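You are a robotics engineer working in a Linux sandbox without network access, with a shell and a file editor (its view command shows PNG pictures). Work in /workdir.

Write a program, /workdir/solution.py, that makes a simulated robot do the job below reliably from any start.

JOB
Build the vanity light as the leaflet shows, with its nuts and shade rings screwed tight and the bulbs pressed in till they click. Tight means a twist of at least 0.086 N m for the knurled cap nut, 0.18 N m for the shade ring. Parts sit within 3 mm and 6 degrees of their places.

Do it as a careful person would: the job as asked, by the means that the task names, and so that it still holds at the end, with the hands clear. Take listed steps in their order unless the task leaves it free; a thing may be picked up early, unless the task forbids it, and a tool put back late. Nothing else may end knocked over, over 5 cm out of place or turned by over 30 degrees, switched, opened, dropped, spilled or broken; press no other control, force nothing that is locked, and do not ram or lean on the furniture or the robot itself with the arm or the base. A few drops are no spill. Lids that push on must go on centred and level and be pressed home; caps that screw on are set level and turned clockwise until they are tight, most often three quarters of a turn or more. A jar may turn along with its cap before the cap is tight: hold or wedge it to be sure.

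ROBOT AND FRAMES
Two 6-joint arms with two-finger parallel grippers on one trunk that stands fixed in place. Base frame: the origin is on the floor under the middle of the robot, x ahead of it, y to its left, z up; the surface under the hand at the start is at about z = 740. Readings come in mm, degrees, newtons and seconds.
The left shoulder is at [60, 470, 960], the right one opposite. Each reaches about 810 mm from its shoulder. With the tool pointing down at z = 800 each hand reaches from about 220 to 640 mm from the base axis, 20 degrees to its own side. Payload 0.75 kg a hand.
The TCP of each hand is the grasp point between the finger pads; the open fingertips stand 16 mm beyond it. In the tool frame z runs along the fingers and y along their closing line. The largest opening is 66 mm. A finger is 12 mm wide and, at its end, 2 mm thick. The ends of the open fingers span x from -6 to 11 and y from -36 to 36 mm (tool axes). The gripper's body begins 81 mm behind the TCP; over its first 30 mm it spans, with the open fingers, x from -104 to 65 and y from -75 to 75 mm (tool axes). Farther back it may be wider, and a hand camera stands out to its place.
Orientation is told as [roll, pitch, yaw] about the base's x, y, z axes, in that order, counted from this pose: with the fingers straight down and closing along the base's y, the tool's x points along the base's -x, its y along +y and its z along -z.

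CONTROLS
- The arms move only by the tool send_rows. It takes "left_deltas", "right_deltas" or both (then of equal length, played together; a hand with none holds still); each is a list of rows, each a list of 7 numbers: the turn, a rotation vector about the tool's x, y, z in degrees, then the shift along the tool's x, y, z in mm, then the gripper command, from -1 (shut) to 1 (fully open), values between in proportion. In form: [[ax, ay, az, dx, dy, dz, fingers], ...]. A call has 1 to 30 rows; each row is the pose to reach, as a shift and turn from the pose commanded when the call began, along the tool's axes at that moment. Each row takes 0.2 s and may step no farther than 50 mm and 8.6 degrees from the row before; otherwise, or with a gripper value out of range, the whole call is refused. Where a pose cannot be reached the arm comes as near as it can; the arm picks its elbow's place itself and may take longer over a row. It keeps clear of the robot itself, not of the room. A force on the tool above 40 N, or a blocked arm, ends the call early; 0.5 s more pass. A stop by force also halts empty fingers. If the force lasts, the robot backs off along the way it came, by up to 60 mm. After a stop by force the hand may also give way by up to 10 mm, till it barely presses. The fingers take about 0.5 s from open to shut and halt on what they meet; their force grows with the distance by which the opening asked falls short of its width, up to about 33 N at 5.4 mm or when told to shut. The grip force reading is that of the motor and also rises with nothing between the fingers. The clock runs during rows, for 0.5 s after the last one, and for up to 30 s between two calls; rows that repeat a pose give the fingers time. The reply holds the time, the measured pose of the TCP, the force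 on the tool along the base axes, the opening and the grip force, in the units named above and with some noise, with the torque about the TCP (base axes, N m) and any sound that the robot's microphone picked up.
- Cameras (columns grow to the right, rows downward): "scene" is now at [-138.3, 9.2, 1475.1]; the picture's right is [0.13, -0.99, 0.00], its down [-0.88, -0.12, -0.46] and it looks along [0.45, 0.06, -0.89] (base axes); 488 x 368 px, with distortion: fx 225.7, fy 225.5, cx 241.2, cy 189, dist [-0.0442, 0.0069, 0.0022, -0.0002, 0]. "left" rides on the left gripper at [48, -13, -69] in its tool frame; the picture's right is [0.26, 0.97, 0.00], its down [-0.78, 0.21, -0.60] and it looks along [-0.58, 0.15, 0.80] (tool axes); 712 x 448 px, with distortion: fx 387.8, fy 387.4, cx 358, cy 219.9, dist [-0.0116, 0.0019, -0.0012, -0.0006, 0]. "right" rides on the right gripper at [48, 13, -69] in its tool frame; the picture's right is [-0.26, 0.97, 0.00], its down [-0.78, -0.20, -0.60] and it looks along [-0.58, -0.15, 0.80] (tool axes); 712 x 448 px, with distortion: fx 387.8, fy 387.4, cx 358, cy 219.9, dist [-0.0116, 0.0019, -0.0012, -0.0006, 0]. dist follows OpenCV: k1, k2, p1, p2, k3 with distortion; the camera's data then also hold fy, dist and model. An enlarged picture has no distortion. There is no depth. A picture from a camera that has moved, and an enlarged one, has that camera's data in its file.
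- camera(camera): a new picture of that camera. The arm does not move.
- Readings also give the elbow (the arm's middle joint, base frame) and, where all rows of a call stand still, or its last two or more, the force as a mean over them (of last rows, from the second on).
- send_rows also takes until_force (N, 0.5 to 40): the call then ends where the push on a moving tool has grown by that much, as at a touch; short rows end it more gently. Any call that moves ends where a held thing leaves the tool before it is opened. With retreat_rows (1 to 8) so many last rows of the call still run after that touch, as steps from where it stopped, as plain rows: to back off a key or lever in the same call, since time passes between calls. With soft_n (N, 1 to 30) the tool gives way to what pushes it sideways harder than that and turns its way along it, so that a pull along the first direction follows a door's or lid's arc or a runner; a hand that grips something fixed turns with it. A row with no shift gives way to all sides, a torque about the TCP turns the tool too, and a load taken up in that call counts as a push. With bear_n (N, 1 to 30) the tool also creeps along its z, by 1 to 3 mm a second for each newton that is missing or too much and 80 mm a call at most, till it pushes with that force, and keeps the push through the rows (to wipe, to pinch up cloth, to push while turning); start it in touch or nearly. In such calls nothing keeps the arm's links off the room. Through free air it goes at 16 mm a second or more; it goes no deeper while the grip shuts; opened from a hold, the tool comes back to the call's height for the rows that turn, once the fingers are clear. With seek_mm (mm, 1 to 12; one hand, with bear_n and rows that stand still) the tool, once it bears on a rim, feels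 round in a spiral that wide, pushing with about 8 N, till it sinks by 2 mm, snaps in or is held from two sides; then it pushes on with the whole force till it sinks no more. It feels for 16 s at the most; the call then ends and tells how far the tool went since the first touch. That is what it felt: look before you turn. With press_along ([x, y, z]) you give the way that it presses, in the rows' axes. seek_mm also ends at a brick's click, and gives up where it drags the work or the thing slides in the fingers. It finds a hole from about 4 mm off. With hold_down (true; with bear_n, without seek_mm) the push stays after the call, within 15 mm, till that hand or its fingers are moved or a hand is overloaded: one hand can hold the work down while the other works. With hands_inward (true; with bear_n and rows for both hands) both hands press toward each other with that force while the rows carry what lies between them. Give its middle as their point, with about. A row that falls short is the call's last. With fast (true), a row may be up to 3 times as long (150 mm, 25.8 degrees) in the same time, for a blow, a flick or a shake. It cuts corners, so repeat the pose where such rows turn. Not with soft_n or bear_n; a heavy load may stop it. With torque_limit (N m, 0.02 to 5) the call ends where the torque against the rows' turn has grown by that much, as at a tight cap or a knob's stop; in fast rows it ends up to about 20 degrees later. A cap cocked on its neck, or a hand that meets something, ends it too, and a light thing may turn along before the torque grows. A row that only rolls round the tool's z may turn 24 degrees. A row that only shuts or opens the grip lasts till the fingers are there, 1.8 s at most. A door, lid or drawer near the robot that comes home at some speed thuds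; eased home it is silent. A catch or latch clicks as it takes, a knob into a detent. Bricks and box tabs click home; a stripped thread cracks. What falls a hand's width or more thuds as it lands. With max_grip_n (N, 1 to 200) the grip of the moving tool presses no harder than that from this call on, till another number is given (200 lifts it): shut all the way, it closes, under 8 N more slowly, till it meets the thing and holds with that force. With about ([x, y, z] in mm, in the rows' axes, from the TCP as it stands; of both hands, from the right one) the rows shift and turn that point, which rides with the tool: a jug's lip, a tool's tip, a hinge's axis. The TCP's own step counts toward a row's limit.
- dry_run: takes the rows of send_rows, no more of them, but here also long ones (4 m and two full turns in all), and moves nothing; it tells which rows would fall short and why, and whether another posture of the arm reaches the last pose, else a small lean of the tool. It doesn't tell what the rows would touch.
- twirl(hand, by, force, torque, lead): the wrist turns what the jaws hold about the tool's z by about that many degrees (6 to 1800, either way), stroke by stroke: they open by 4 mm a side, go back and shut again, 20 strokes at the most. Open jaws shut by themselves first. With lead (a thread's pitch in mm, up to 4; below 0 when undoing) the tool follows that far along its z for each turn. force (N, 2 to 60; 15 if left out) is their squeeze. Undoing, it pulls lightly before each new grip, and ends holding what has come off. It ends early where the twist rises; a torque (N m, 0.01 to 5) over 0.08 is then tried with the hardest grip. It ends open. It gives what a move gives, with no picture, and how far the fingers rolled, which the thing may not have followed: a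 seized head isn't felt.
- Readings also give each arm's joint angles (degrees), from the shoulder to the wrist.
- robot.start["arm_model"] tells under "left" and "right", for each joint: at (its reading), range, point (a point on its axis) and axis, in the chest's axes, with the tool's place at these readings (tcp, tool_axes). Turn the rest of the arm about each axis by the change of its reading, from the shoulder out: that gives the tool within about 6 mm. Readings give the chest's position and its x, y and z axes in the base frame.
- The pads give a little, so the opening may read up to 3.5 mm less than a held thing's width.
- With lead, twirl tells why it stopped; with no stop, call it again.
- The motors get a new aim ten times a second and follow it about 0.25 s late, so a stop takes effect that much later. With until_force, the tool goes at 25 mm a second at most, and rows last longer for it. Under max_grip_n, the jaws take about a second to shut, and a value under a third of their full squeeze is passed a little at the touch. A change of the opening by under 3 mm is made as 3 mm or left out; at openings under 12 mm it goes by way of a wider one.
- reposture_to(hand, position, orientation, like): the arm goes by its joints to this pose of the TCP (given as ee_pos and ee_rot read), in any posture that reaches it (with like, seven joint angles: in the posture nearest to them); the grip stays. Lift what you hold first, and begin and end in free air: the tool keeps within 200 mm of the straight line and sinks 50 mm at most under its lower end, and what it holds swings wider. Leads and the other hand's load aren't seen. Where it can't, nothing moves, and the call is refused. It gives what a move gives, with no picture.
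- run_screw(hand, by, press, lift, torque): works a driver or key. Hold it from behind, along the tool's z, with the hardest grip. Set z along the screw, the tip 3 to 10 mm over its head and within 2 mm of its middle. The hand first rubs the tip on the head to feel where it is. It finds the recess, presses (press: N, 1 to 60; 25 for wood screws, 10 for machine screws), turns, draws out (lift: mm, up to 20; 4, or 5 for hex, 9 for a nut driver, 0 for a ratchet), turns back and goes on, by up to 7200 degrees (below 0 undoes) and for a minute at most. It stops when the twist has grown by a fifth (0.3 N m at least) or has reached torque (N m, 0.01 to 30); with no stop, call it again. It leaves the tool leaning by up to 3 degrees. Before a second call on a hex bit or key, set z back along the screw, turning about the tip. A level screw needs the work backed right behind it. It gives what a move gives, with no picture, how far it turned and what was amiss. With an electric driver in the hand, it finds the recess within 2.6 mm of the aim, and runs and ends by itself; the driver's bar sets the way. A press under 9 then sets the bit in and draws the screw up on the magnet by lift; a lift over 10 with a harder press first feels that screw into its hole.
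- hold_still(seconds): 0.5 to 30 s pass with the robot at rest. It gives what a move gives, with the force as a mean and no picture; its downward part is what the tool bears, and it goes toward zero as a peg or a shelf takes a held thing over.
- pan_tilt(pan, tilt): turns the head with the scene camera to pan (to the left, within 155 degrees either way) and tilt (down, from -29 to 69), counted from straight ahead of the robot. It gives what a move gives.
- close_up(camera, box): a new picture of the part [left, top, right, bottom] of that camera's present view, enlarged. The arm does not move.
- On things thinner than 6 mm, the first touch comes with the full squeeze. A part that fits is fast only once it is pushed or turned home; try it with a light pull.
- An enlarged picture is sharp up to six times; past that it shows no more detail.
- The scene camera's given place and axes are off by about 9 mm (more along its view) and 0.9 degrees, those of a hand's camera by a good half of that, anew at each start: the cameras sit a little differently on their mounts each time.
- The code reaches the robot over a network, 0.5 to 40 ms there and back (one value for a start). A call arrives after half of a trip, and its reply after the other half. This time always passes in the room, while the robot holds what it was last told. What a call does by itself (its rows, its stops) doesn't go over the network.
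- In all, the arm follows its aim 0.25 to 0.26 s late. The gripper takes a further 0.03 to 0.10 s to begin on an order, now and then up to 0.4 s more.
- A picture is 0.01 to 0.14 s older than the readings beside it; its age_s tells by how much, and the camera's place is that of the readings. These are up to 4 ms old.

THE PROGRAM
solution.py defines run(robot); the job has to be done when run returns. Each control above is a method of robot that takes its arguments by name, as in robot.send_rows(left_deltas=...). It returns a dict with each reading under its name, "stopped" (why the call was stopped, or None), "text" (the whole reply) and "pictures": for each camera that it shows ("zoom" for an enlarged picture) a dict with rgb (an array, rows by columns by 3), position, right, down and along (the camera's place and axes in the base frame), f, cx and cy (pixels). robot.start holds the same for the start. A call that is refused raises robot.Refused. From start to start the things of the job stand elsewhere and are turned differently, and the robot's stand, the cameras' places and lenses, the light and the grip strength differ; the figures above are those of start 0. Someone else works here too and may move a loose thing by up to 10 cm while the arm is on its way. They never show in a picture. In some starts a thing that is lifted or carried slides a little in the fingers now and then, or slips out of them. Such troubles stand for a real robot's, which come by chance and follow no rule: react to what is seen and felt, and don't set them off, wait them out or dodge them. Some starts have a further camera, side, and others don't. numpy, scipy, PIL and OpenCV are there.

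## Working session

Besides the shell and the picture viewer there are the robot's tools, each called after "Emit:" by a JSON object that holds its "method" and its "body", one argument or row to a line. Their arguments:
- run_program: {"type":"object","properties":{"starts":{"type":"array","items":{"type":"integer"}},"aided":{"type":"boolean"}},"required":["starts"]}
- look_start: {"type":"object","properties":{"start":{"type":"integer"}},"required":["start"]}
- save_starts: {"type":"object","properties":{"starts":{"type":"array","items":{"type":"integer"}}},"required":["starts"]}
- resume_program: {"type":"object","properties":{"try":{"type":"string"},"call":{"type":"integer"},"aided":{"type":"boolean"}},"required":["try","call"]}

Start 0 reads:
time_s: 0.0
left_ee_pos: [375.5, 184.3, 1009.6]
left_ee_rot: [0.4, 0.4, -0.1]
left_force: [0.0, -0.8, -0.1]
left_ft_torque: [0.03, 0.01, 0.0]
left_finger_gap: 66.0
left_grasp_force: 0.1
left_joint angles: [42.2, 13.8, 0.0, 81.6, 0.0, 85.3, 42.0]
left_elbow: [156.1, 383.1, 1237.0]
right_ee_pos: [347.0, -71.2, 1021.3]
right_ee_rot: [-0.6, 0.4, 0.0]
right_force: [0.7, -0.2, -0.5]
right_ft_torque: [0.03, -0.01, 0.03]
right_finger_gap: 66.0
right_grasp_force: 0.1
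right_joint angles: [54.3, 28.4, 0.0, 56.7, 0.0, 95.7, 54.2]
right_elbow: [174.1, -312.0, 1196.0]
chest position: [0.0, 0.1, 960.0]
chest axes: [[1.0, 0.0, 0.0], [0.0, 1.0, 0.0], [0.0, 0.0, 1.0]]
head pan, tilt: [7.6, 62.7]
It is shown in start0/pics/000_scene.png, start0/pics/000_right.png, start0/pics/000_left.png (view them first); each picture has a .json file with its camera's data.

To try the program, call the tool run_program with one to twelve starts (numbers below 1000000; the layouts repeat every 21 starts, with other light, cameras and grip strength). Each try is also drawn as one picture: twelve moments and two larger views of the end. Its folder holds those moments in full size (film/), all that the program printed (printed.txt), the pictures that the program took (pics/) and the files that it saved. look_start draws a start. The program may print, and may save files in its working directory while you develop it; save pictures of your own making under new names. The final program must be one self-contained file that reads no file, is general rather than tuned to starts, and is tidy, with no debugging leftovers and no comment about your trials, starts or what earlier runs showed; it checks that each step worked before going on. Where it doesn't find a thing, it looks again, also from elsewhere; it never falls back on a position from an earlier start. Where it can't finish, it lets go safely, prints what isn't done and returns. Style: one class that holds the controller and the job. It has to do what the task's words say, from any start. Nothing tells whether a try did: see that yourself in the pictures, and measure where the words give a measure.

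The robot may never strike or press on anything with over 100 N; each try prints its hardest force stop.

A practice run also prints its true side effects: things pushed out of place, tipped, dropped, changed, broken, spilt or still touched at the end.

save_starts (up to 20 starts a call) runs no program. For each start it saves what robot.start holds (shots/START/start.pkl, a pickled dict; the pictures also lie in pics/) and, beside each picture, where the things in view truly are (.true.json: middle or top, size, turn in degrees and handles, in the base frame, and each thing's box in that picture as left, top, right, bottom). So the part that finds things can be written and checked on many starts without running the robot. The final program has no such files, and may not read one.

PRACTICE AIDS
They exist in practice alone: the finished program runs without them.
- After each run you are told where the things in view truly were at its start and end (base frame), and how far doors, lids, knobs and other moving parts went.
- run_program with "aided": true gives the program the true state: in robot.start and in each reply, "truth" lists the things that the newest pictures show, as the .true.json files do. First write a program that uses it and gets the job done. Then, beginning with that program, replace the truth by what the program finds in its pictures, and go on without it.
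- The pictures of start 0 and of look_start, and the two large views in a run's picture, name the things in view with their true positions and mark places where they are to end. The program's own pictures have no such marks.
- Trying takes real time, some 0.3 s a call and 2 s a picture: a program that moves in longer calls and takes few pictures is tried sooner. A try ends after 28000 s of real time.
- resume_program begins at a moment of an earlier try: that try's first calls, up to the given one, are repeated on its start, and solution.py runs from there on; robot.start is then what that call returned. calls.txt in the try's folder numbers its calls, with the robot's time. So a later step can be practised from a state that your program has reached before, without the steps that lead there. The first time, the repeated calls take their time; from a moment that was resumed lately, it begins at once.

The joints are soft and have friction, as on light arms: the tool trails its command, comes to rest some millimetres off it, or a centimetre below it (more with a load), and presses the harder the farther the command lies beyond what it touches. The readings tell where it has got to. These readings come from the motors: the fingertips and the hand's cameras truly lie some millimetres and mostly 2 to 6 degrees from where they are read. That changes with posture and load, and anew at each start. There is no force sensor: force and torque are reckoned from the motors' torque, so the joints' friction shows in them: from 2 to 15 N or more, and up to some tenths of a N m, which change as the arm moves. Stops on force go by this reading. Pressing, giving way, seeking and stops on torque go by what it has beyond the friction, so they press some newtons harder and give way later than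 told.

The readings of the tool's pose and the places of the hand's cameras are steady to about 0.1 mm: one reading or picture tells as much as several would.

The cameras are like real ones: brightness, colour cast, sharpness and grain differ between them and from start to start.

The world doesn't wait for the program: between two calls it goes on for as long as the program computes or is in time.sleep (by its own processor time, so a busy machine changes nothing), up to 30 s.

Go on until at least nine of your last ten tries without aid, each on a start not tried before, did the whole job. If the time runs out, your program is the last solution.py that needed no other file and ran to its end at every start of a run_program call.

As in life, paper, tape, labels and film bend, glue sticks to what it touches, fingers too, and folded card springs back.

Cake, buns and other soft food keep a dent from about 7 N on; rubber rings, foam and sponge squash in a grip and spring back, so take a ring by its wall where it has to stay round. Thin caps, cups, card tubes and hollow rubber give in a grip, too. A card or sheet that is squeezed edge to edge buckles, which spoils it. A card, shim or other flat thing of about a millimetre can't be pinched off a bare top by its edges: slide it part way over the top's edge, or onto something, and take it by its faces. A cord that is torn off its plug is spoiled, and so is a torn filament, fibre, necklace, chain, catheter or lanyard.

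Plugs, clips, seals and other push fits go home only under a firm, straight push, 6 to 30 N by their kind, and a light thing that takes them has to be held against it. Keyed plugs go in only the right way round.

```bash
cd /workdir; ls -laR . | head -50; cat start0/pics/*.json; nproc; free -g; python3 -V; pip list 2>/dev/null
```

```text
.:
total 16
drwxr-xr-x  4 agent agent 4096 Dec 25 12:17 .
drwxr-xr-x 22 root  root  4096 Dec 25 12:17 ..
drwxr-xr-x  2 agent agent 4096 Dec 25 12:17 pics
drwxr-xr-x  3 agent agent 4096 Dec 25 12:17 start0

./pics:
total 8
drwxr-xr-x 2 agent agent 4096 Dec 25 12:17 .
drwxr-xr-x 4 agent agent 4096 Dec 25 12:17 ..

./start0:
total 12
drwxr-xr-x 3 agent agent 4096 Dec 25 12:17 .
drwxr-xr-x 4 agent agent 4096 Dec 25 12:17 ..
drwxr-xr-x 2 agent agent 4096 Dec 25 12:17 pics

./start0/pics:
total 1192
drwxr-xr-x 2 agent agent   4096 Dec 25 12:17 .
drwxr-xr-x 3 agent agent   4096 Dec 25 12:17 ..
-rw-r--r-- 1 agent agent    274 Jan  1  1970 000_left.json
-rw-r--r-- 1 agent agent 464317 Jan  1  1970 000_left.png
-rw-r--r-- 1 agent agent    278 Jan  1  1970 000_right.json
-rw-r--r-- 1 agent agent 459230 Jan  1  1970 000_right.png
-rw-r--r-- 1 agent agent    273 Jan  1  1970 000_scene.json
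-rw-r--r-- 1 agent agent 269938 Jan  1  1970 000_scene.png
{"position": [328.2, 170.0, 1078.8], "right": [-0.2532, 0.9673, 0.009], "down": [0.7807, 0.1989, 0.5925], "along": [0.5714, 0.157, -0.8055], "f": 387.8, "cx": 358.0, "cy": 219.9, "fy": 387.4, "dist": [-0.0116, 0.0019, -0.0012, -0.0006, 0], "model": "radial", "age_s": 0.033}{"position": [300.5, -57.9, 1090.9], "right": [0.2569, 0.9664, -0.0129], "down": [0.7799, -0.1994, 0.5932], "along": [0.5707, -0.1624, -0.8049], "f": 387.8, "cx": 358.0, "cy": 219.9, "fy": 387.4, "dist": [-0.0116, 0.0019, -0.0012, -0.0006, 0], "model": "radial", "age_s": 0.039}{"position": [-138.3, 9.2, 1475.1], "right": [0.1321, -0.9912, 0.0], "down": [-0.881, -0.1174, -0.4583], "along": [0.4543, 0.0605, -0.8888], "f": 225.7, "cx": 241.2, "cy": 189.0, "fy": 225.5, "dist": [-0.0442, 0.0069, 0.0022, -0.0002, 0], "model": "radial", "age_s": 0.028}2
               total        used        free      shared  buff/cache   available
Mem:               3           0           3           0           0           3
Swap:              0           0           0
Python 3.13.15
```

View /workdir/start0/pics/000_scene.png

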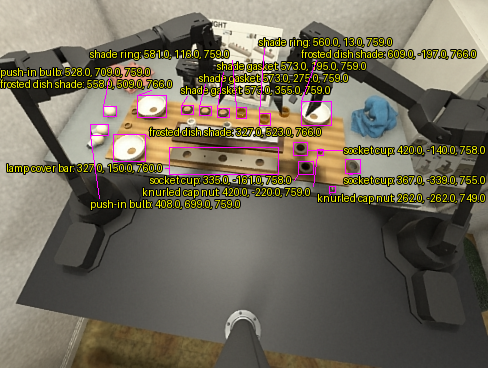

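View /workdir/start0/pics/000_right.png

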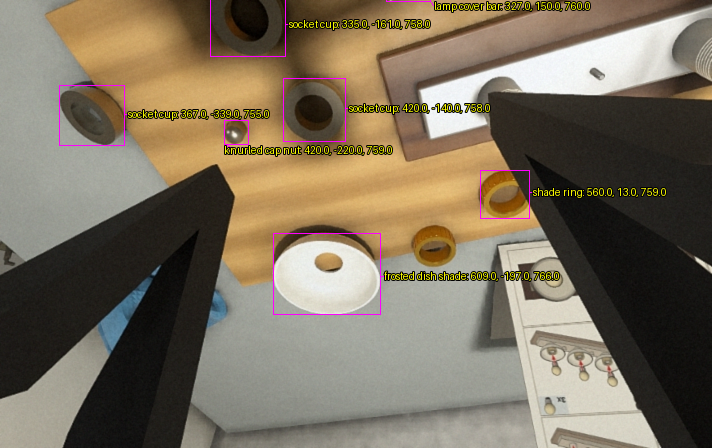

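View /workdir/start0/pics/000_left.png

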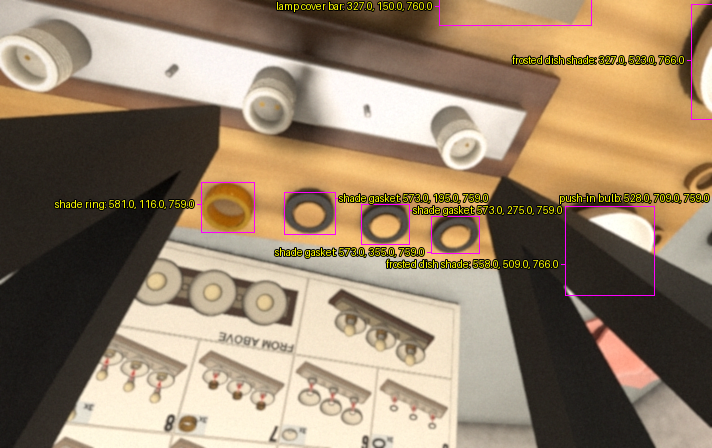

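Emit:
{"method": "save_starts", "body": {
  "starts": [0,1,2,3,4,5,6,7,8,9,10,11,12,13,14,15,16,17,18,19]
}}

```text
shots/0: start.pkl, pics/000_scene.true.json, pics/000_right.true.json, pics/000_left.true.json
shots/1: start.pkl, pics/000_scene.true.json, pics/000_right.true.json, pics/000_left.true.json, pics/000_side.true.json
shots/2: start.pkl, pics/000_scene.true.json, pics/000_right.true.json, pics/000_left.true.json, pics/000_side.true.json
shots/3: start.pkl, pics/000_scene.true.json, pics/000_right.true.json, pics/000_left.true.json, pics/000_side.true.json
shots/4: start.pkl, pics/000_scene.true.json, pics/000_right.true.json, pics/000_left.true.json
shots/5: start.pkl, pics/000_scene.true.json, pics/000_right.true.json, pics/000_left.true.json
shots/6: start.pkl, pics/000_scene.true.json, pics/000_right.true.json, pics/000_left.true.json, pics/000_side.true.json
shots/7: start.pkl, pics/000_scene.true.json, pics/000_right.true.json, pics/000_left.true.json, pics/000_side.true.json
shots/8: start.pkl, pics/000_scene.true.json, pics/000_right.true.json, pics/000_left.true.json, pics/000_side.true.json
shots/9: start.pkl, pics/000_scene.true.json, pics/000_right.true.json, pics/000_left.true.json, pics/000_side.true.json
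shots/10: start.pkl, pics/000_scene.true.json, pics/000_right.true.json, pics/000_left.true.json, pics/000_side.true.json
shots/11: start.pkl, pics/000_scene.true.json, pics/000_right.true.json, pics/000_left.true.json, pics/000_side.true.json
shots/12: start.pkl, pics/000_scene.true.json, pics/000_right.true.json, pics/000_left.true.json, pics/000_side.true.json
shots/13: start.pkl, pics/000_scene.true.json, pics/000_right.true.json, pics/000_left.true.json, pics/000_side.true.json
shots/14: start.pkl, pics/000_scene.true.json, pics/000_right.true.json, pics/000_left.true.json
shots/15: start.pkl, pics/000_scene.true.json, pics/000_right.true.json, pics/000_left.true.json
shots/16: start.pkl, pics/000_scene.true.json, pics/000_right.true.json, pics/000_left.true.json, pics/000_side.true.json
shots/17: start.pkl, pics/000_scene.true.json, pics/000_right.true.json, pics/000_left.true.json, pics/000_side.true.json
shots/18: start.pkl, pics/000_scene.true.json, pics/000_right.true.json, pics/000_left.true.json, pics/000_side.true.json
shots/19: start.pkl, pics/000_scene.true.json, pics/000_right.true.json, pics/000_left.true.json, pics/000_side.true.json
```

Emit:
{"method": "look_start", "body": {
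  "start": 1
}}

```text
time_s: 0.0
left_ee_pos: [397.2, 258.2, 1030.3]
left_ee_rot: [0.3, 0.5, 0.0]
left_force: [-0.8, 0.6, 0.0]
left_ft_torque: [-0.03, -0.04, -0.01]
left_finger_gap: 65.9
left_grasp_force: 0.1
left_joint angles: [32.1, 8.1, 0.0, 85.5, 0.0, 87.1, 32.0]
left_elbow: [145.0, 416.0, 1249.0]
right_ee_pos: [335.9, -111.5, 1017.9]
right_ee_rot: [-0.5, 0.5, 0.1]
right_force: [0.6, 0.0, 1.2]
right_ft_torque: [0.0, 0.03, 0.02]
right_finger_gap: 65.9
right_grasp_force: 0.1
right_joint angles: [52.4, 19.2, 0.0, 72.0, 0.1, 89.5, 52.3]
right_elbow: [155.0, -347.0, 1223.9]
chest position: [-0.0, -0.1, 960.2]
chest axes: [[1.0, 0.0004, 0.0], [-0.0004, 1.0, 0.0], [0.0, 0.0, 1.0]]
head pan, tilt: [8.7, 58.5]
pictures: runs/002_start1/pics/000_scene.png, runs/002_start1/pics/000_right.png, runs/002_start1/pics/000_left.png, runs/002_start1/pics/000_side.png
```

```bash
cd /workdir; ls shots/0 shots/0/pics shots/1/pics; cat shots/0/pics/000_scene.true.json; echo; python3 -c "
import pickle
d=pickle.load(open('shots/0/start.pkl','rb'))
for k,v in d.items():
    if k=='pictures':
        for c,p in v.items(): print(c,{a:(b if a!='rgb' else b.shape) for a,b in p.items()})
    else: print(k,repr(v))
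"; python3 -c "
import numpy, scipy, cv2, PIL; print(numpy.__version__, scipy.__version__, cv2.__version__, PIL.__version__)"; python3 -c "import matplotlib" ; python3 -c "import torch"; python3 -c "import sklearn"; which gcc g++ cc
```

```text
shots/0:
pics
start.pkl

shots/0/pics:
000_left.json
000_left.png
000_left.true.json
000_right.json
000_right.png
000_right.true.json
000_scene.json
000_scene.png
000_scene.true.json

shots/1/pics:
000_left.json
000_left.png
000_left.true.json
000_right.json
000_right.png
000_right.true.json
000_scene.json
000_scene.png
000_scene.true.json
000_side.json
000_side.png
000_side.true.json
{"time_s": 0.0, "things": [{"name": "lamp cover bar", "centre": [327.0, 150.0, 760.0], "size": [410.0, 56.0, 22.0], "yaw": -90.0, "tilt": 0, "foot_top_z": [749.0, 771.0], "box": [169, 147, 278, 174]}, {"name": "socket cup", "centre": [367.0, -339.0, 755.0], "size": [52.0, 52.0, 18.0], "yaw": -167.0, "tilt": 16, "foot_top_z": [737.0, 772.0], "box": [345, 159, 360, 173]}, {"name": "shade gasket", "centre": [573.0, 355.0, 759.0], "size": [49.0, 49.0, 4.0], "yaw": 90.0, "tilt": 0, "foot_top_z": [757.0, 761.0], "box": [181, 105, 193, 114]}, {"name": "frosted dish shade", "centre": [327.0, 523.0, 766.0], "size": [122.0, 122.0, 34.0], "yaw": 80.0, "tilt": 0, "foot_top_z": [749.0, 783.0], "box": [113, 134, 145, 161]}, {"name": "socket cup", "centre": [335.0, -161.0, 758.0], "size": [52.0, 52.0, 18.0], "yaw": -98.0, "tilt": 0, "foot_top_z": [749.0, 767.0], "box": [298, 161, 313, 174]}, {"name": "shade gasket", "centre": [573.0, 275.0, 759.0], "size": [49.0, 49.0, 4.0], "yaw": 90.0, "tilt": 0, "foot_top_z": [757.0, 761.0], "box": [199, 106, 211, 115]}, {"name": "frosted dish shade", "centre": [558.0, 509.0, 766.0], "size": [122.0, 122.0, 34.0], "yaw": 7.0, "tilt":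 0, "foot_top_z": [749.0, 783.0], "box": [137, 95, 166, 117]}, {"name": "socket cup", "centre": [420.0, -140.0, 758.0], "size": [52.0, 52.0, 18.0], "yaw": 90.0, "tilt": 0, "foot_top_z": [749.0, 767.0], "box": [293, 142, 307, 155]}, {"name": "shade gasket", "centre": [573.0, 195.0, 759.0], "size": [49.0, 49.0, 4.0], "yaw": 90.0, "tilt": 0, "foot_top_z": [757.0, 761.0], "box": [217, 108, 229, 117]}, {"name": "frosted dish shade", "centre": [609.0, -197.0, 766.0], "size": [122.0, 122.0, 34.0], "yaw": -52.0, "tilt": 0, "foot_top_z": [749.0, 783.0], "box": [301, 101, 331, 125]}, {"name": "knurled cap nut", "centre": [420.0, -220.0, 759.0], "size": [18.0, 18.0, 20.0], "yaw": 90.0, "tilt": 0, "foot_top_z": [749.0, 768.0], "box": [317, 149, 323, 155]}, {"name": "knurled cap nut", "centre": [262.0, -262.0, 749.0], "size": [18.0, 18.0, 20.0], "yaw": -82.0, "tilt": 87, "foot_top_z": [736.0, 762.0], "box": [329, 186, 335, 192]}, {"name": "shade ring", "centre": [581.0, 116.0, 759.0], "size": [44.0, 44.0, 20.0], "yaw": -70.0, "tilt": 0, "foot_top_z": [749.0, 769.0], "box": [236, 107, 246, 118]}, {"name": "push-in bulb", "centre": [528.0, 709.0, 759.0], "size": [45.0, 45.0, 74.0], "yaw": 59.0, "tilt": 76, "foot_top_z": [728.0, 790.0], "box": [103, 106, 116, 116]}, {"name": "shade ring", "centre": [560.0, 13.0, 759.0], "size": [44.0, 44.0, 20.0], "yaw": -124.0, "tilt": 0, "foot_top_z": [749.0, 769.0], "box": [259, 113, 270, 125]}, {"name": "push-in bulb", "centre": [408.0, 699.0, 759.0], "size": [45.0, 45.0, 74.0], "yaw": 35.0, "tilt": 76, "foot_top_z": [719.0, 799.0], "box": [90, 124, 108, 135]}]}
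stopped None
text 'time_s: 0.0\nleft_ee_pos: [375.5, 184.3, 1009.6]\nleft_ee_rot: [0.4, 0.4, -0.1]\nleft_force: [0.0, -0.8, -0.1]\nleft_ft_torque: [0.03, 0.01, 0.0]\nleft_finger_gap: 66.0\nleft_grasp_force: 0.1\nleft_joint angles: [42.2, 13.8, 0.0, 81.6, 0.0, 85.3, 42.0]\nleft_elbow: [156.1, 383.1, 1237.0]\nright_ee_pos: [347.0, -71.2, 1021.3]\nright_ee_rot: [-0.6, 0.4, 0.0]\nright_force: [0.7, -0.2, -0.5]\nright_ft_torque: [0.03, -0.01, 0.03]\nright_finger_gap: 66.0\nright_grasp_force: 0.1\nright_joint angles: [54.3, 28.4, 0.0, 56.7, 0.0, 95.7, 54.2]\nright_elbow: [174.1, -312.0, 1196.0]\nchest position: [0.0, 0.1, 960.0]\nchest axes: [[1.0, 0.0, 0.0], [0.0, 1.0, 0.0], [0.0, 0.0, 1.0]]\nhead pan, tilt: [7.6, 62.7]'
time_s 0.0
left_ee_pos [375.5, 184.3, 1009.6]
left_ee_rot [0.4, 0.4, -0.1]
left_force [0.0, -0.8, -0.1]
left_ft_torque [0.03, 0.01, 0.0]
left_finger_gap 66.0
left_grasp_force 0.1
left_joint angles [42.2, 13.8, 0.0, 81.6, 0.0, 85.3, 42.0]
left_elbow [156.1, 383.1, 1237.0]
right_ee_pos [347.0, -71.2, 1021.3]
right_ee_rot [-0.6, 0.4, 0.0]
right_force [0.7, -0.2, -0.5]
right_ft_torque [0.03, -0.01, 0.03]
right_finger_gap 66.0
right_grasp_force 0.1
right_joint angles [54.3, 28.4, 0.0, 56.7, 0.0, 95.7, 54.2]
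right_elbow [174.1, -312.0, 1196.0]
chest position [0.0, 0.1, 960.0]
chest axes [[1.0, 0.0, 0.0], [0.0, 1.0, 0.0], [0.0, 0.0, 1.0]]
head pan, tilt [7.6, 62.7]
scene {'position': array([-138.3,    9.2, 1475.1]), 'right': array([ 0.1321, -0.9912,  0.    ]), 'down': array([-0.881 , -0.1174, -0.4583]), 'along': array([ 0.4543,  0.0605, -0.8888]), 'f': 225.7, 'cx': 241.2, 'cy': 189.0, 'fy': 225.5, 'dist': array([-0.0442,  0.0069,  0.0022, -0.0002,  0.    ]), 'model': 'radial', 'age_s': 0.028, 'rgb': (368, 488, 3)}
right {'position': array([ 300.5,  -57.9, 1090.9]), 'right': array([ 0.2569,  0.9664, -0.0129]), 'down': array([ 0.7799, -0.1994,  0.5932]), 'along': array([ 0.5707, -0.1624, -0.8049]), 'f': 387.8, 'cx': 358.0, 'cy': 219.9, 'fy': 387.4, 'dist': array([-0.0116,  0.0019, -0.0012, -0.0006,  0.    ]), 'model': 'radial', 'age_s': 0.039, 'rgb': (448, 712, 3)}
left {'position': array([ 328.2,  170. , 1078.8]), 'right': array([-0.2532,  0.9673,  0.009 ]), 'down': array([0.7807, 0.1989, 0.5925]), 'along': array([ 0.5714,  0.157 , -0.8055]), 'f': 387.8, 'cx': 358.0, 'cy': 219.9, 'fy': 387.4, 'dist': array([-0.0116,  0.0019, -0.0012, -0.0006,  0.    ]), 'model': 'radial', 'age_s': 0.033, 'rgb': (448, 712, 3)}
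arm_model {'left': {'at': [42.15, 13.77, 0.0, 81.56, 0.03, 85.31, 42.02], 'range': [[-175.0, 175.0], [-104.0, 70.0], [0.0, 0.0], [2.0, 178.0], [-175.0, 175.0], [-105.0, 126.0], [-175.0, 175.0]], 'point': [[60.0, 470.0, -48.0], [60.0, 470.0, 0.0], [60.0, 470.0, 0.0], [155.8, 383.3, 277.2], [303.4, 249.6, 258.6], [377.2, 182.8, 249.3], [376.3, 183.6, 144.6]], 'axis': [[0.0, 0.0, -1.0], [0.6711, 0.7414, 0.0], [0.0, 0.0, 0.0], [0.6711, 0.7414, 0.0], [-0.7382, 0.6682, 0.0929], [0.6711, 0.7414, -0.0005], [0.0086, -0.0071, 0.9999]], 'slides': [False, False, False, False, False, False, False], 'tcp': [375.6, 184.2, 49.6], 'tool_axes': [[-1.0, 0.0015, 0.0078], [0.0015, 1.0, 0.0071], [-0.0078, 0.0071, -0.9999]]}, 'right': {'at': [54.26, 28.42, 0.0, 56.7, 0.02, 95.69, 54.2], 'range': [[-175.0, 175.0], [-104.0, 70.0], [0.0, 0.0], [2.0, 178.0], [-175.0, 175.0], [-105.0, 126.0], [-175.0, 175.0]], 'point': [[60.0, -470.0, -48.1], [60.0, -470.0, 0.0], [60.0, -470.0, 0.0], [174.0, -311.6, 235.5], [290.4, -149.9, 252.5], [348.6, -69.0, 261.0], [347.7, -70.2, 156.3]], 'axis': [[0.0, 0.0, 1.0], [-0.8117, 0.5841, 0.0], [0.0, 0.0, 0.0], [-0.8117, 0.5841, 0.0], [0.582, 0.8088, 0.0851], [-0.8117, 0.584, 0.0004], [-0.0086, -0.0113, -0.9999]], 'slides': [False, False, False, False, False, False, False], 'tcp': [346.9, -71.2, 61.3], 'tool_axes': [[-1.0, -0.0003, 0.0078], [-0.0004, 0.9999, -0.0113], [-0.0078, -0.0113, -0.9999]]}}
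2.3.5 1.16.1 4.12.0 12.3.0Traceback (most recent call last):
  File "<string>", line 1, in <module>
    import matplotlib
ModuleNotFoundError: No module named 'matplotlib'
Traceback (most recent call last):
  File "<string>", line 1, in <module>
    import torch
ModuleNotFoundError: No module named 'torch'
Traceback (most recent call last):
  File "<string>", line 1, in <module>
    import sklearn
ModuleNotFoundError: No module named 'sklearn'
which: no gcc in (/usr/local/sbin:/usr/local/bin:/usr/sbin:/usr/bin:/sbin:/bin)
which: no g++ in (/usr/local/sbin:/usr/local/bin:/usr/sbin:/usr/bin:/sbin:/bin)
which: no cc in (/usr/local/sbin:/usr/local/bin:/usr/sbin:/usr/bin:/sbin:/bin)
```

View /workdir/runs/002_start1/pics/000_scene.png

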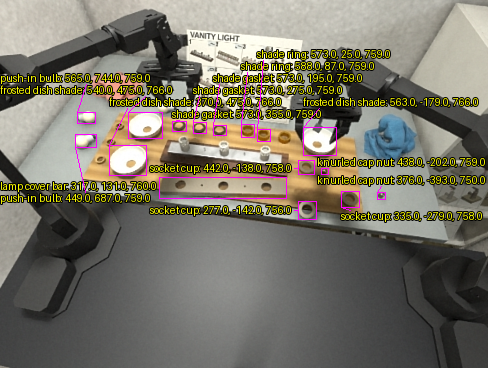

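View /workdir/runs/002_start1/pics/000_side.png

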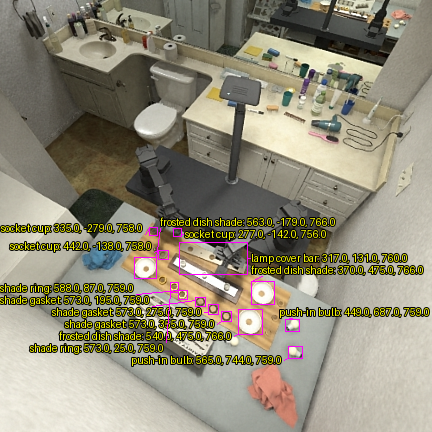

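```bash
cd /workdir; cat > truths.py <<'E'
import json,glob,sys
for s in (range(20) if len(sys.argv)<2 else map(int,sys.argv[1:])):
    seen={}
    for f in sorted(glob.glob(f'shots/{s}/pics/*.true.json')):
        for t in json.load(open(f))['things']:
            seen[(t['name'],tuple(t['centre']))]=t
    print('== start',s)
    names=sorted(set(k[0] for k in seen))
    for n in names:
        print('  ',n[:14].ljust(14),' '.join(f"({t['centre'][0]:.0f},{t['centre'][1]:.0f},{t['centre'][2]:.0f} y{t['yaw']:.0f} t{t['tilt']})" for k,t in sorted(seen.items()) if k[0]==n), set(tuple(t['size']) for k,t in seen.items() if k[0]==n) if s==0 else '')
E
python3 truths.py
```

```text
== start 0
   frosted dish s (327,523,766 y80 t0) (558,509,766 y7 t0) (609,-197,766 y-52 t0) {(122.0, 122.0, 34.0)}
   knurled cap nu (262,-262,749 y-82 t87) (420,-220,759 y90 t0) {(18.0, 18.0, 20.0)}
   lamp cover bar (327,150,760 y-90 t0) {(410.0, 56.0, 22.0)}
   push-in bulb   (408,699,759 y35 t76) (528,709,759 y59 t76) {(45.0, 45.0, 74.0)}
   shade gasket   (573,195,759 y90 t0) (573,275,759 y90 t0) (573,355,759 y90 t0) {(49.0, 49.0, 4.0)}
   shade ring     (560,13,759 y-124 t0) (581,116,759 y-70 t0) {(44.0, 44.0, 20.0)}
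   socket cup     (335,-161,758 y-98 t0) (367,-339,755 y-167 t16) (420,-140,758 y90 t0) {(52.0, 52.0, 18.0)}
== start 1
   frosted dish s (370,475,766 y90 t0) (540,475,766 y90 t0) (563,-179,766 y90 t0) 
   knurled cap nu (376,-393,750 y64 t0) (438,-202,759 y-164 t0) 
   lamp cover bar (317,131,760 y97 t0) 
   push-in bulb   (449,687,759 y-31 t76) (565,744,759 y90 t76) 
   shade gasket   (573,195,759 y90 t0) (573,275,759 y90 t0) (573,355,759 y90 t0) 
   shade ring     (573,25,759 y90 t0) (588,87,759 y-100 t0) 
   socket cup     (277,-142,756 y46 t19) (335,-279,758 y-61 t0) (442,-138,758 y3 t0) 
== start 2
   frosted dish s (333,561,766 y20 t0) (523,530,766 y-95 t0) (602,-143,766 y-45 t0) 
   knurled cap nu (383,-161,759 y90 t0) (420,-170,759 y90 t0) 
   lamp cover bar (327,200,760 y-90 t0) 
   push-in bulb   (333,770,759 y140 t76) (585,729,759 y-58 t76) 
   shade gasket   (573,245,759 y90 t0) (573,325,759 y90 t0) (573,405,759 y90 t0) 
   shade ring     (557,87,759 y174 t0) (622,148,759 y-177 t0) 
   socket cup     (303,-111,758 y-87 t0) (339,-220,758 y-110 t0) (440,-105,758 y-63 t0) 
== start 3
   frosted dish s (420,425,766 y90 t0) (579,440,766 y-15 t0) (595,-235,766 y90 t0) 
   knurled cap nu (412,-239,759 y126 t0) (486,-249,759 y-134 t0) 
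   lamp cover bar (355,103,760 y-93 t0) 
   push-in bulb   (447,618,759 y-52 t76) (634,559,768 y95 t75) 
   shade gasket   (623,145,759 y90 t0) (623,225,759 y90 t0) (623,305,759 y90 t0) 
   shade ring     (586,-131,759 y116 t0) (673,-129,759 y-139 t0) 
   socket cup     (344,-296,758 y-10 t0) (351,-173,758 y36 t0) (470,-190,758 y90 t0) 
== start 4
   frosted dish s (356,506,766 y120 t0) (540,475,766 y90 t0) (602,-231,766 y-146 t0) 
   knurled cap nu (479,-206,759 y109 t0) (637,-57,749 y-93 t87) 
   lamp cover bar (327,150,760 y-90 t0) 
   push-in bulb   (416,660,759 y141 t76) (549,719,759 y152 t76) 
   shade gasket   (573,195,759 y90 t0) (573,275,759 y90 t0) (573,355,759 y90 t0) 
   shade ring     (536,102,759 y-172 t0) (570,16,759 y49 t0) 
   socket cup     (294,-162,758 y128 t0) (366,-294,758 y-3 t0) (420,-140,758 y90 t0) 
== start 5
   frosted dish s (370,375,766 y90 t0) (559,383,766 y161 t0) (562,-307,766 y28 t0) 
   knurled cap nu (276,-386,750 y142 t0) (420,-320,759 y90 t0) 
   lamp cover bar (327,50,760 y-90 t0) 
   push-in bulb   (342,574,759 y-162 t76) 
   shade gasket   (573,95,759 y90 t0) (573,175,759 y90 t0) (573,255,759 y90 t0) 
   shade ring     (548,-157,759 y80 t0) (611,-47,759 y128 t0) (621,-163,759 y-129 t0) 
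   socket cup     (344,-206,758 y-76 t0) (356,-387,758 y-162 t0) (424,-265,758 y-113 t0) 
== start 6
   frosted dish s (362,670,766 y-92 t4) (619,-150,766 y-155 t0) (646,535,766 y-116 t0) 
   knurled cap nu (494,-150,759 y-32 t0) (552,-268,759 y173 t0) 
   lamp cover bar (377,200,760 y-90 t0) 
   push-in bulb   (517,725,759 y25 t76) (652,668,767 y106 t71) 
   shade gasket   (623,245,759 y90 t0) (623,325,759 y90 t0) (623,405,759 y90 t0) 
   shade ring     (606,150,759 y79 t0) (673,71,759 y57 t0) 
   socket cup     (321,-96,755 y14 t16) (366,-192,758 y62 t0) (470,-90,758 y90 t0) 
== start 7
   frosted dish s (370,375,766 y90 t0) (540,375,766 y90 t0) (562,-340,766 y-88 t0) 
   knurled cap nu (411,-304,759 y-1 t0) 
   lamp cover bar (327,50,760 y-90 t0) 
   push-in bulb   (272,482,763 y-178 t92) (696,399,759 y-172 t76) 
   shade gasket   (573,95,759 y90 t0) (573,175,759 y90 t0) (573,255,759 y90 t0) 
   shade ring     (545,-214,759 y45 t0) (584,-98,759 y59 t0) (642,-176,755 y-97 t14) 
   socket cup     (330,-230,758 y90 t0) (340,-387,758 y79 t0) (420,-240,758 y90 t0) 
== start 8
   frosted dish s (370,475,766 y90 t0) (540,475,766 y90 t0) (612,-242,766 y147 t0) 
   knurled cap nu (382,-272,759 y21 t0) (456,-191,759 y139 t0) 
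   lamp cover bar (327,150,760 y-90 t0) 
   push-in bulb   (531,663,759 y-13 t76) (693,506,759 y-124 t76) 
   shade gasket   (573,195,759 y90 t0) (573,275,759 y90 t0) (573,355,759 y90 t0) 
   shade ring     (606,34,759 y-116 t0) (685,-106,750 y-152 t0) 
   socket cup     (315,-255,758 y156 t0) (323,-367,749 y-35 t0) (420,-140,758 y90 t0) 
== start 9
   frosted dish s (420,525,766 y90 t0) (590,525,766 y90 t0) (670,-115,766 y166 t0) 
   knurled cap nu (440,-71,759 y-129 t0) (542,-162,759 y-10 t0) 
   lamp cover bar (377,200,760 y-90 t0) 
   push-in bulb   (330,682,765 y153 t64) (661,695,763 y36 t91) 
   shade gasket   (623,245,759 y90 t0) (623,325,759 y90 t0) (623,405,759 y90 t0) 
   shade ring     (549,-86,759 y-148 t0) (604,150,759 y3 t0) 
   socket cup     (327,-166,756 y-136 t19) (363,-67,758 y157 t0) (457,-166,758 y-103 t0) 
== start 10
   frosted dish s (314,754,762 y47 t8) (540,575,766 y90 t0) (629,-87,765 y-172 t15) 
   knurled cap nu (431,-311,750 y-120 t0) (436,-103,759 y146 t0) 
   lamp cover bar (327,250,760 y-90 t0) 
   push-in bulb   (269,514,763 y-58 t90) (696,576,759 y106 t76) 
   shade gasket   (573,295,759 y90 t0) (573,375,759 y90 t0) (573,455,759 y90 t0) 
   shade ring     (572,109,759 y91 t0) (633,174,757 y4 t19) 
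   socket cup     (347,-142,758 y74 t0) (420,-40,758 y90 t0) (506,-91,758 y38 t0) 
== start 11
   frosted dish s (370,675,766 y90 t0) (540,675,766 y90 t0) (642,2,763 y101 t10) 
   knurled cap nu (324,99,759 y-65 t0) (451,9,759 y25 t0) 
   lamp cover bar (327,350,760 y-90 t0) 
   push-in bulb   (303,796,768 y169 t75) (489,796,772 y63 t90) 
   shade gasket   (573,395,759 y90 t0) (573,475,759 y90 t0) (573,555,759 y90 t0) 
   shade ring     (573,305,759 y90 t0) (607,213,759 y24 t0) 
   socket cup     (349,-36,758 y57 t0) (363,-139,754 y60 t16) (420,60,758 y90 t0) 
== start 12
   frosted dish s (326,470,766 y-177 t0) (540,475,766 y90 t0) (545,-185,766 y90 t0) 
   knurled cap nu (375,-238,759 y-86 t0) (456,-226,759 y142 t0) 
   lamp cover bar (327,150,760 y-90 t0) 
   push-in bulb   (418,655,759 y-142 t76) (723,495,759 y76 t76) 
   shade gasket   (573,195,759 y90 t0) (573,275,759 y90 t0) (573,355,759 y90 t0) 
   shade ring     (538,1,759 y95 t0) (573,105,759 y90 t0) 
   socket cup     (280,-300,757 y82 t23) (404,-150,758 y-99 t0) (622,-81,758 y175 t0) 
== start 13
   frosted dish s (382,572,766 y-21 t0) (540,575,766 y90 t0) (595,-125,766 y-165 t0) 
   knurled cap nu (305,-213,759 y-139 t0) (470,-101,759 y80 t0) 
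   lamp cover bar (327,250,760 y-90 t0) 
   push-in bulb   (327,716,771 y-18 t87) (593,676,768 y-97 t76) 
   shade gasket   (573,295,759 y90 t0) (573,375,759 y90 t0) (573,455,759 y90 t0) 
   shade ring     (573,205,759 y90 t0) (636,117,756 y-80 t16) 
   socket cup     (277,-122,756 y-145 t19) (366,-201,758 y-97 t0) (395,-50,758 y101 t0) 
== start 14
   frosted dish s (510,598,766 y84 t0) (574,754,762 y-81 t8) (597,-81,766 y-79 t0) 
   knurled cap nu (316,-196,759 y5 t0) (486,-74,759 y-100 t0) 
   lamp cover bar (336,241,760 y-86 t0) 
   push-in bulb   (320,734,763 y100 t93) (453,771,759 y25 t76) 
   shade gasket   (573,295,759 y90 t0) (573,375,759 y90 t0) (573,455,759 y90 t0) 
   shade ring     (564,154,759 y179 t0) (612,225,759 y141 t0) 
   socket cup     (291,-24,758 y50 t0) (370,-177,758 y-170 t0) (406,-36,758 y-20 t0) 
== start 15
   frosted dish s (370,575,766 y90 t0) (527,610,766 y87 t0) (606,-139,766 y46 t0) 
   knurled cap nu (420,-120,759 y90 t0) (445,-290,750 y-119 t0) 
   lamp cover bar (327,250,760 y-90 t0) 
   push-in bulb   (282,735,763 y-143 t91) (443,786,759 y-178 t76) 
   shade gasket   (573,295,759 y90 t0) (573,375,759 y90 t0) (573,455,759 y90 t0) 
   shade ring     (563,199,759 y-33 t0) (573,125,759 y90 t0) 
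   socket cup     (292,-43,758 y165 t0) (379,-172,758 y-2 t0) (467,-32,758 y56 t0) 
== start 16
   frosted dish s (370,375,766 y90 t0) (540,375,766 y90 t0) (623,-266,766 y-72 t0) 
   knurled cap nu (411,-297,759 y167 t0) (546,-375,759 y-143 t0) 
   lamp cover bar (327,50,760 y-90 t0) 
   push-in bulb   (341,572,759 y33 t76) (414,562,759 y-161 t76) 
   shade gasket   (573,95,759 y90 t0) (573,175,759 y90 t0) (573,255,759 y90 t0) 
   shade ring     (594,-47,759 y27 t0) (712,324,750 y19 t0) 
   socket cup     (366,-366,758 y85 t0) (473,-318,758 y-15 t0) (477,-418,758 y171 t0) 
== start 17
   frosted dish s (336,518,766 y-83 t0) (516,541,766 y-180 t0) (557,-208,766 y-8 t0) 
   knurled cap nu (421,-144,759 y-129 t0) (523,-10,759 y-83 t0) 
   lamp cover bar (327,200,760 y-90 t0) 
   push-in bulb   (282,608,764 y-82 t96) (405,726,759 y35 t76) 
   shade gasket   (573,245,759 y90 t0) (573,325,759 y90 t0) (573,405,759 y90 t0) 
   shade ring     (502,-64,759 y86 t0) (575,72,759 y90 t0) 
   socket cup     (299,-124,758 y13 t0) (308,-219,758 y96 t0) (420,-90,758 y90 t0) 
== start 18
   frosted dish s (370,475,766 y90 t0) (540,475,766 y90 t0) (588,-259,766 y-159 t0) 
   knurled cap nu (458,-208,759 y109 t0) (515,-87,759 y95 t0) 
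   lamp cover bar (332,110,760 y-85 t0) 
   push-in bulb   (486,716,759 y-91 t76) (659,412,759 y-74 t76) 
   shade gasket   (573,195,759 y90 t0) (573,275,759 y90 t0) (573,355,759 y90 t0) 
   shade ring     (531,76,759 y99 t0) (603,93,759 y155 t0) 
   socket cup     (291,-225,758 y-32 t0) (313,-313,758 y78 t0) (396,-215,758 y135 t0) 
== start 19
   frosted dish s (370,525,766 y90 t0) (545,-135,766 y90 t0) (655,544,762 y161 t8) 
   knurled cap nu (442,-143,759 y72 t0) (657,-99,750 y-115 t0) 
   lamp cover bar (303,235,760 y-87 t0) 
   push-in bulb   (499,510,768 y172 t76) (520,745,759 y159 t76) 
   shade gasket   (573,245,759 y90 t0) (573,325,759 y90 t0) (573,405,759 y90 t0) 
   shade ring     (545,99,759 y116 t0) (633,-16,757 y178 t19) 
   socket cup     (322,-91,758 y79 t0) (330,-284,755 y8 t18) (420,-90,758 y90 t0) 
```

```bash
cd /workdir; cat > solution.py <<'E'
import numpy as np
from PIL import Image
def run(robot):
    r=robot.pan_tilt(pan=10,tilt=42)
    print(r.keys()); print(r['text'])
    print(robot.start.keys())
    for h,sg in (('left',1),('right',-1)):
        r=robot.reposture_to(hand=h,position=[330,sg*480,1000],orientation=[0,0,0])
        print(r['text'])
    r=robot.camera(camera='scene')
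    print(r['text'], r.keys())
    r=robot.close_up(camera='scene',box=[170,80,310,200])
    print(r['text']);print({k:v for k,v in r['pictures']['zoom'].items() if k!='rgb'})
    r=robot.close_up(camera='scene',box=[200,100,280,160])
    r=robot.close_up(camera='scene',box=[80,150,250,280])
    r=robot.close_up(camera='scene',box=[230,150,400,280])
    print(robot.start.get('truth'))
E
```

```text
(no output)
```

Emit:
{"method": "run_program", "body": {
  "starts": [0],
  "aided": true
}}

```text
start 0: the program ran to its end; ended at 5 s after 8 calls; force stops 0; side effects: none; picture: runs/003_start0/film.png
truly, at the start (base frame, mm): lamp cover bar middle [327.0, 150.0, 760.0], turned -90.0 degrees; socket cup middle [367.0, -339.0, 755.0], turned -167.0 degrees; shade gasket middle [573.0, 355.0, 759.0], turned 90.0 degrees; frosted dish shade middle [327.0, 523.0, 766.0], turned 80.0 degrees; socket cup middle [335.0, -161.0, 758.0], turned -98.0 degrees; shade gasket middle [573.0, 275.0, 759.0], turned 90.0 degrees; frosted dish shade middle [558.0, 509.0, 766.0], turned 7.0 degrees; socket cup middle [420.0, -140.0, 758.0], turned 90.0 degrees; shade gasket middle [573.0, 195.0, 759.0], turned 90.0 degrees; frosted dish shade middle [609.0, -197.0, 766.0], turned -52.0 degrees; knurled cap nut middle [420.0, -220.0, 759.0], turned 90.0 degrees; knurled cap nut middle [262.0, -262.0, 749.0], turned -82.0 degrees; shade ring middle [581.0, 116.0, 759.0], turned -70.0 degrees; push-in bulb middle [528.0, 709.0, 759.0], turned 59.0 degrees; shade ring middle [560.0, 13.0, 759.0], turned -124.0 degrees; push-in bulb middle [408.0, 699.0, 759.0], turned 35.0 degrees
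truly, at the end (base frame, mm): lamp cover bar middle [327.0, 150.0, 760.0], turned -90.0 degrees; socket cup middle [367.0, -339.0, 755.0], turned -167.0 degrees; shade gasket middle [573.0, 355.0, 759.0], turned 90.0 degrees; frosted dish shade middle [327.0, 523.0, 766.0], turned 80.0 degrees; socket cup middle [335.0, -161.0, 758.0], turned -98.0 degrees; shade gasket middle [573.0, 275.0, 759.0], turned 90.0 degrees; frosted dish shade middle [558.0, 509.0, 766.0], turned 7.0 degrees; socket cup middle [420.0, -140.0, 758.0], turned 90.0 degrees; shade gasket middle [573.0, 195.0, 759.0], turned 90.0 degrees; frosted dish shade middle [609.0, -197.0, 766.0], turned -52.0 degrees; knurled cap nut middle [420.0, -220.0, 759.0], turned 90.0 degrees; knurled cap nut middle [262.0, -262.0, 749.0], turned -82.0 degrees; shade ring middle [581.0, 116.0, 759.0], turned -70.0 degrees; push-in bulb middle [528.0, 709.0, 759.0], turned 59.0 degrees; shade ring middle [560.0, 13.0, 759.0], turned -124.0 degrees; push-in bulb middle [408.0, 699.0, 759.0], turned 35.0 degrees
  16. , 1504.7]), 'right': array([ 0.1719, -0.9851,  0.    ]), 'down': array([-0.6597, -0.1151, -0.7427]), 'along': array([ 0.7316,  0.1277, -0.6697]), 'f': 688.4, 'cx': 247.6, 'cy': 338.8, 'age_s': 0.027}
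[{'name': 'lamp cover bar', 'centre': [327.0, 150.0, 760.0], 'size': [410.0, 56.0, 22.0], 'yaw': -90.0, 'tilt': 0, 'foot_top_z': [749.0, 771.0]}, {'name': 'socket cup', 'centre': [367.0, -339.0, 755.0], 'size': [52.0, 52.0, 18.0], 'yaw': -167.0, 'tilt': 16, 'foot_top_z': [737.0, 772.0]}, {'name': 'shade gasket', 'centre': [573.0, 355.0, 759.0], 'size': [49.0, 49.0, 4.0], 'yaw': 90.0, 'tilt': 0, 'foot_top_z': [757.0, 761.0]}, {'name': 'frosted dish shade', 'centre': [327.0, 523.0, 766.0], 'size': [122.0, 122.0, 34.0], 'yaw': 80.0, 'tilt': 0, 'foot_top_z': [749.0, 783.0]}, {'name': 'socket cup', 'centre': [335.0, -161.0, 758.0], 'size': [52.0, 52.0, 18.0], 'yaw': -98.0, 'tilt': 0, 'foot_top_z': [749.0, 767.0]}, {'name': 'shade gasket', 'centre': [573.0, 275.0, 759.0], 'size': [49.0, 49.0, 4.0], 'yaw': 90.0, 'tilt': 0, 'foot_top_z': [757.0, 761.0]}, {'name': 'frosted dish shade', 'centre': [558.0, 509.0, 766.0], 'size': [122.0, 122.0, 34.0], 'yaw': 7.0, 'tilt': 0, 'foot_top_z': [749.0, 783.0]}, {'name': 'socket cup', 'centre': [420.0, -140.0, 758.0], 'size': [52.0, 52.0, 18.0], 'yaw': 90.0, 'tilt': 0, 'foot_top_z': [749.0, 767.0]}, {'name': 'shade gasket', 'centre': [573.0, 195.0, 759.0], 'size': [49.0, 49.0, 4.0], 'yaw': 90.0, 'tilt': 0, 'foot_top_z': [757.0, 761.0]}, {'name': 'frosted dish shade', 'centre': [609.0, -197.0, 766.0], 'size': [122.0, 122.0, 34.0], 'yaw': -52.0, 'tilt': 0, 'foot_top_z': [749.0, 783.0]}, {'name': 'knurled cap nut', 'centre': [420.0, -220.0, 759.0], 'size': [18.0, 18.0, 20.0], 'yaw': 90.0, 'tilt': 0, 'foot_top_z': [749.0, 768.0]}, {'name': 'knurled cap nut', 'centre': [262.0, -262.0, 749.0], 'size': [18.0, 18.0, 20.0], 'yaw': -82.0, 'tilt': 87, 'foot_top_z': [736.0, 762.0]}, {'name': 'shade ring', 'centre': [581.0, 116.0, 759.0], 'size': [44.0,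 44.0, 20.0], 'yaw': -70.0, 'tilt': 0, 'foot_top_z': [749.0, 769.0]}, {'name': 'push-in bulb', 'centre': [528.0, 709.0, 759.0], 'size': [45.0, 45.0, 74.0], 'yaw': 59.0, 'tilt': 76, 'foot_top_z': [728.0, 790.0]}, {'name': 'shade ring', 'centre': [560.0, 13.0, 759.0], 'size': [44.0, 44.0, 20.0], 'yaw': -124.0, 'tilt': 0, 'foot_top_z': [749.0, 769.0]}, {'name': 'push-in bulb', 'centre': [408.0, 699.0, 759.0], 'size': [45.0, 45.0, 74.0], 'yaw': 35.0, 'tilt': 76, 'foot_top_z': [719.0, 799.0]}]
```

```bash
cd /workdir; ls -R runs/003_start0; cat runs/003_start0/calls.txt; head -c 5000 runs/003_start0/printed.txt
```

```text
runs/003_start0:
calls.txt
film
film.png
pics
printed.txt
solution.py

runs/003_start0/film:
00_0s.png
01_0s.png
02_0s.png
03_5s.png
04_5s.png
05_5s.png
06_5s.png
07_5s.png
08_5s.png
09_5s.png
10_5s.png
11_5s.png

runs/003_start0/pics:
000_left.json
000_left.png
000_right.json
000_right.png
000_scene.json
000_scene.png
004_scene.json
004_scene.png
005_zoom.json
005_zoom.png
006_zoom.json
006_zoom.png
007_zoom.json
007_zoom.png
008_zoom.json
008_zoom.png
1 1.3 s pan_tilt
2 2.9 s reposture_to
3 4.8 s reposture_to
4 4.8 s camera
5 4.8 s close_up
6 4.8 s close_up
7 4.8 s close_up
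8 4.8 s close_up
dict_keys(['stopped', 'text', 'time_s', 'left_ee_pos', 'left_ee_rot', 'left_force', 'left_ft_torque', 'left_finger_gap', 'left_grasp_force', 'left_joint angles', 'left_elbow', 'right_ee_pos', 'right_ee_rot', 'right_force', 'right_ft_torque', 'right_finger_gap', 'right_grasp_force', 'right_joint angles', 'right_elbow', 'chest position', 'chest axes', 'head pan, tilt', 'truth', 'pictures'])
time_s: 1.3
left_ee_pos: [375.7, 184.2, 1009.4]
left_ee_rot: [0.4, 0.4, -0.1]
left_force: [2.0, -2.5, 3.8]
left_ft_torque: [0.12, 0.23, 0.01]
left_finger_gap: 66.0
left_grasp_force: 0.0
left_joint angles: [42.2, 13.8, 0.0, 81.6, 0.0, 85.2, 42.0]
left_elbow: [156.1, 383.1, 1237.0]
right_ee_pos: [347.0, -71.2, 1021.3]
right_ee_rot: [-0.6, 0.4, 0.0]
right_force: [0.6, -0.4, -0.7]
right_ft_torque: [0.03, 0.01, 0.03]
right_finger_gap: 66.0
right_grasp_force: 0.1
right_joint angles: [54.3, 28.4, 0.0, 56.7, 0.0, 95.7, 54.2]
right_elbow: [174.1, -312.0, 1196.0]
chest position: [0.0, 0.1, 960.0]
chest axes: [[1.0, 0.0, 0.0], [0.0, 1.0, 0.0], [0.0, 0.0, 1.0]]
head pan, tilt: [9.9, 42.0]
dict_keys(['stopped', 'text', 'time_s', 'left_ee_pos', 'left_ee_rot', 'left_force', 'left_ft_torque', 'left_finger_gap', 'left_grasp_force', 'left_joint angles', 'left_elbow', 'right_ee_pos', 'right_ee_rot', 'right_force', 'right_ft_torque', 'right_finger_gap', 'right_grasp_force', 'right_joint angles', 'right_elbow', 'chest position', 'chest axes', 'head pan, tilt', 'truth', 'pictures', 'arm_model'])
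time_s: 2.9
left_ee_pos: [331.3, 478.7, 993.0]
left_ee_rot: [-0.2, 1.9, 0.0]
left_force: [6.5, -0.7, 1.2]
left_ft_torque: [-0.01, 0.22, 0.03]
left_finger_gap: 66.0
left_grasp_force: 0.0
left_joint angles: [-2.0, -13.6, 0.0, 117.7, 0.1, 77.8, -2.0]
left_elbow: [47.0, 470.1, 1266.1]
right_ee_pos: [347.0, -71.2, 1021.3]
right_ee_rot: [-0.7, 0.4, 0.0]
right_force: [-0.1, -0.1, 0.2]
right_ft_torque: [0.04, 0.04, 0.0]
right_finger_gap: 66.0
right_grasp_force: 0.1
right_joint angles: [54.3, 28.4, 0.0, 56.7, 0.0, 95.7, 54.2]
right_elbow: [174.1, -312.0, 1196.0]
chest position: [0.0, 0.1, 960.0]
chest axes: [[1.0, 0.0001, 0.0], [-0.0001, 1.0, 0.0], [0.0, 0.0, 1.0]]
head pan, tilt: [9.9, 42.0]
time_s: 4.8
left_ee_pos: [330.2, 479.4, 992.9]
left_ee_rot: [-0.2, 1.8, 0.1]
left_force: [6.3, -0.5, 0.5]
left_ft_torque: [0.06, 0.19, 0.01]
left_finger_gap: 66.0
left_grasp_force: 0.1
left_joint angles: [-2.1, -13.9, 0.0, 117.9, 0.1, 77.8, -2.1]
left_elbow: [46.1, 468.9, 1265.9]
right_ee_pos: [331.0, -478.5, 993.5]
right_ee_rot: [0.1, 1.5, 0.3]
right_force: [8.0, 0.7, 1.4]
right_ft_torque: [-0.01, 0.22, -0.03]
right_finger_gap: 66.0
right_grasp_force: 0.0
right_joint angles: [-1.8, -14.0, 0.0, 117.9, 0.0, 77.6, -2.2]
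right_elbow: [44.9, -470.0, 1266.1]
chest position: [0.0, 0.1, 960.0]
chest axes: [[1.0, -0.0001, 0.0], [0.0001, 1.0, 0.0], [0.0, 0.0, 1.0]]
head pan, tilt: [9.9, 42.0]
taken dict_keys(['stopped', 'text', 'taken', 'truth', 'pictures'])
3.05 times; it has an f, cx and cy of its own
{'position': array([-115.3,   16. , 1504.7]), 'right': array([ 0.1719, -0.9851,  0.    ]), 'down': array([-0.6597, -0.1151, -0.7427]), 'along': array([ 0.7316,  0.1277, -0.6697]), 'f': 688.4, 'cx': 247.6, 'cy': 338.8, 'age_s': 0.027}
[{'name': 'lamp cover bar', 'centre': [327.0, 150.0, 760.0], 'size': [410.0, 56.0, 22.0], 'yaw': -90.0, 'tilt': 0, 'foot_top_z': [749.0, 771.0]}, {'name': 'socket cup', 'centre': [367.0, -339.0, 755.0], 'size': [52.0, 52.0, 18.0], 'yaw': -167.0, 'tilt': 16, 'foot_top_z': [737.0, 772.0]}, {'name': 'shade gasket', 'centre': [573.0, 355.0, 759.0], 'size': [49.0, 49.0, 4.0], 'yaw': 90.0, 'tilt': 0, 'foot_top_z': [757.0, 761.0]}, {'name': 'frosted dish shade', 'centre': [327.0, 523.0, 766.0], 'size': [122.0, 122.0, 34.0], 'yaw': 80.0, 'tilt': 0, 'foot_top_z': [749.0, 783.0]}, {'name': 'socket cup', 'centre': [335.0, -161.0, 758.0], 'size': [52.0, 52.0, 18.0], 'yaw': -98.0, 'tilt': 0, 'foot_top_z': [749.0, 767.0]}, {'name': 'shade gasket', 'centre': [573.0, 275.0, 759.0], 'size': [49.0, 49.0, 4.0], 'yaw': 90.0, 'tilt': 0, 'foot_top_z': [757.0, 761.0]}, {'name': 'frosted dish shade', 'centre': [558.0, 509.0, 766.0], 'size': [122.0, 122.0, 34.0], 'yaw': 7.0, 'tilt': 0, 'foot_top_z': [749.0, 783.0]}, {'name': 'socket cup', 'centre': [420.0, -140.0, 758.0], 'size': [52.0, 52.0, 18.0], 'yaw': 90.0, 'tilt': 0, 'foot_top_z': [749.0, 767.0]}, {'name': 'shade gasket', 'centre': [573.0, 195.0, 759.0], 'size': [49.0, 49.0, 4.0], 'yaw': 90.0, 'tilt': 0, 'foot_top_z': [757.0, 761.0]},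 {'name': 'frosted dish shade', 'centre': [609.0, -197.0, 766.0], 'size': [122.0, 122.0, 34.0], 'yaw': -52.0, 'tilt': 0, 'foot_top_z': [749.0, 783.0]}, {'name': 'knurled cap nut', 'centre': [420.0, -220.0, 759.0], 'size': [18.0, 18.0, 20.0], 'yaw': 90.0, 'tilt': 0, 'foot_top_z': [749.0, 768.0]}, {'name': 'knurled cap nut', 'centre': [262.0, -262.0, 749.0], 'size': [18.0, 18.0, 20.0], 'yaw': -82.0, 'tilt': 87, 'foot_top_z': [736.0, 762.0]}, {'name': 'shade ring', 'centre': [581.0, 116.0, 759.0]
```

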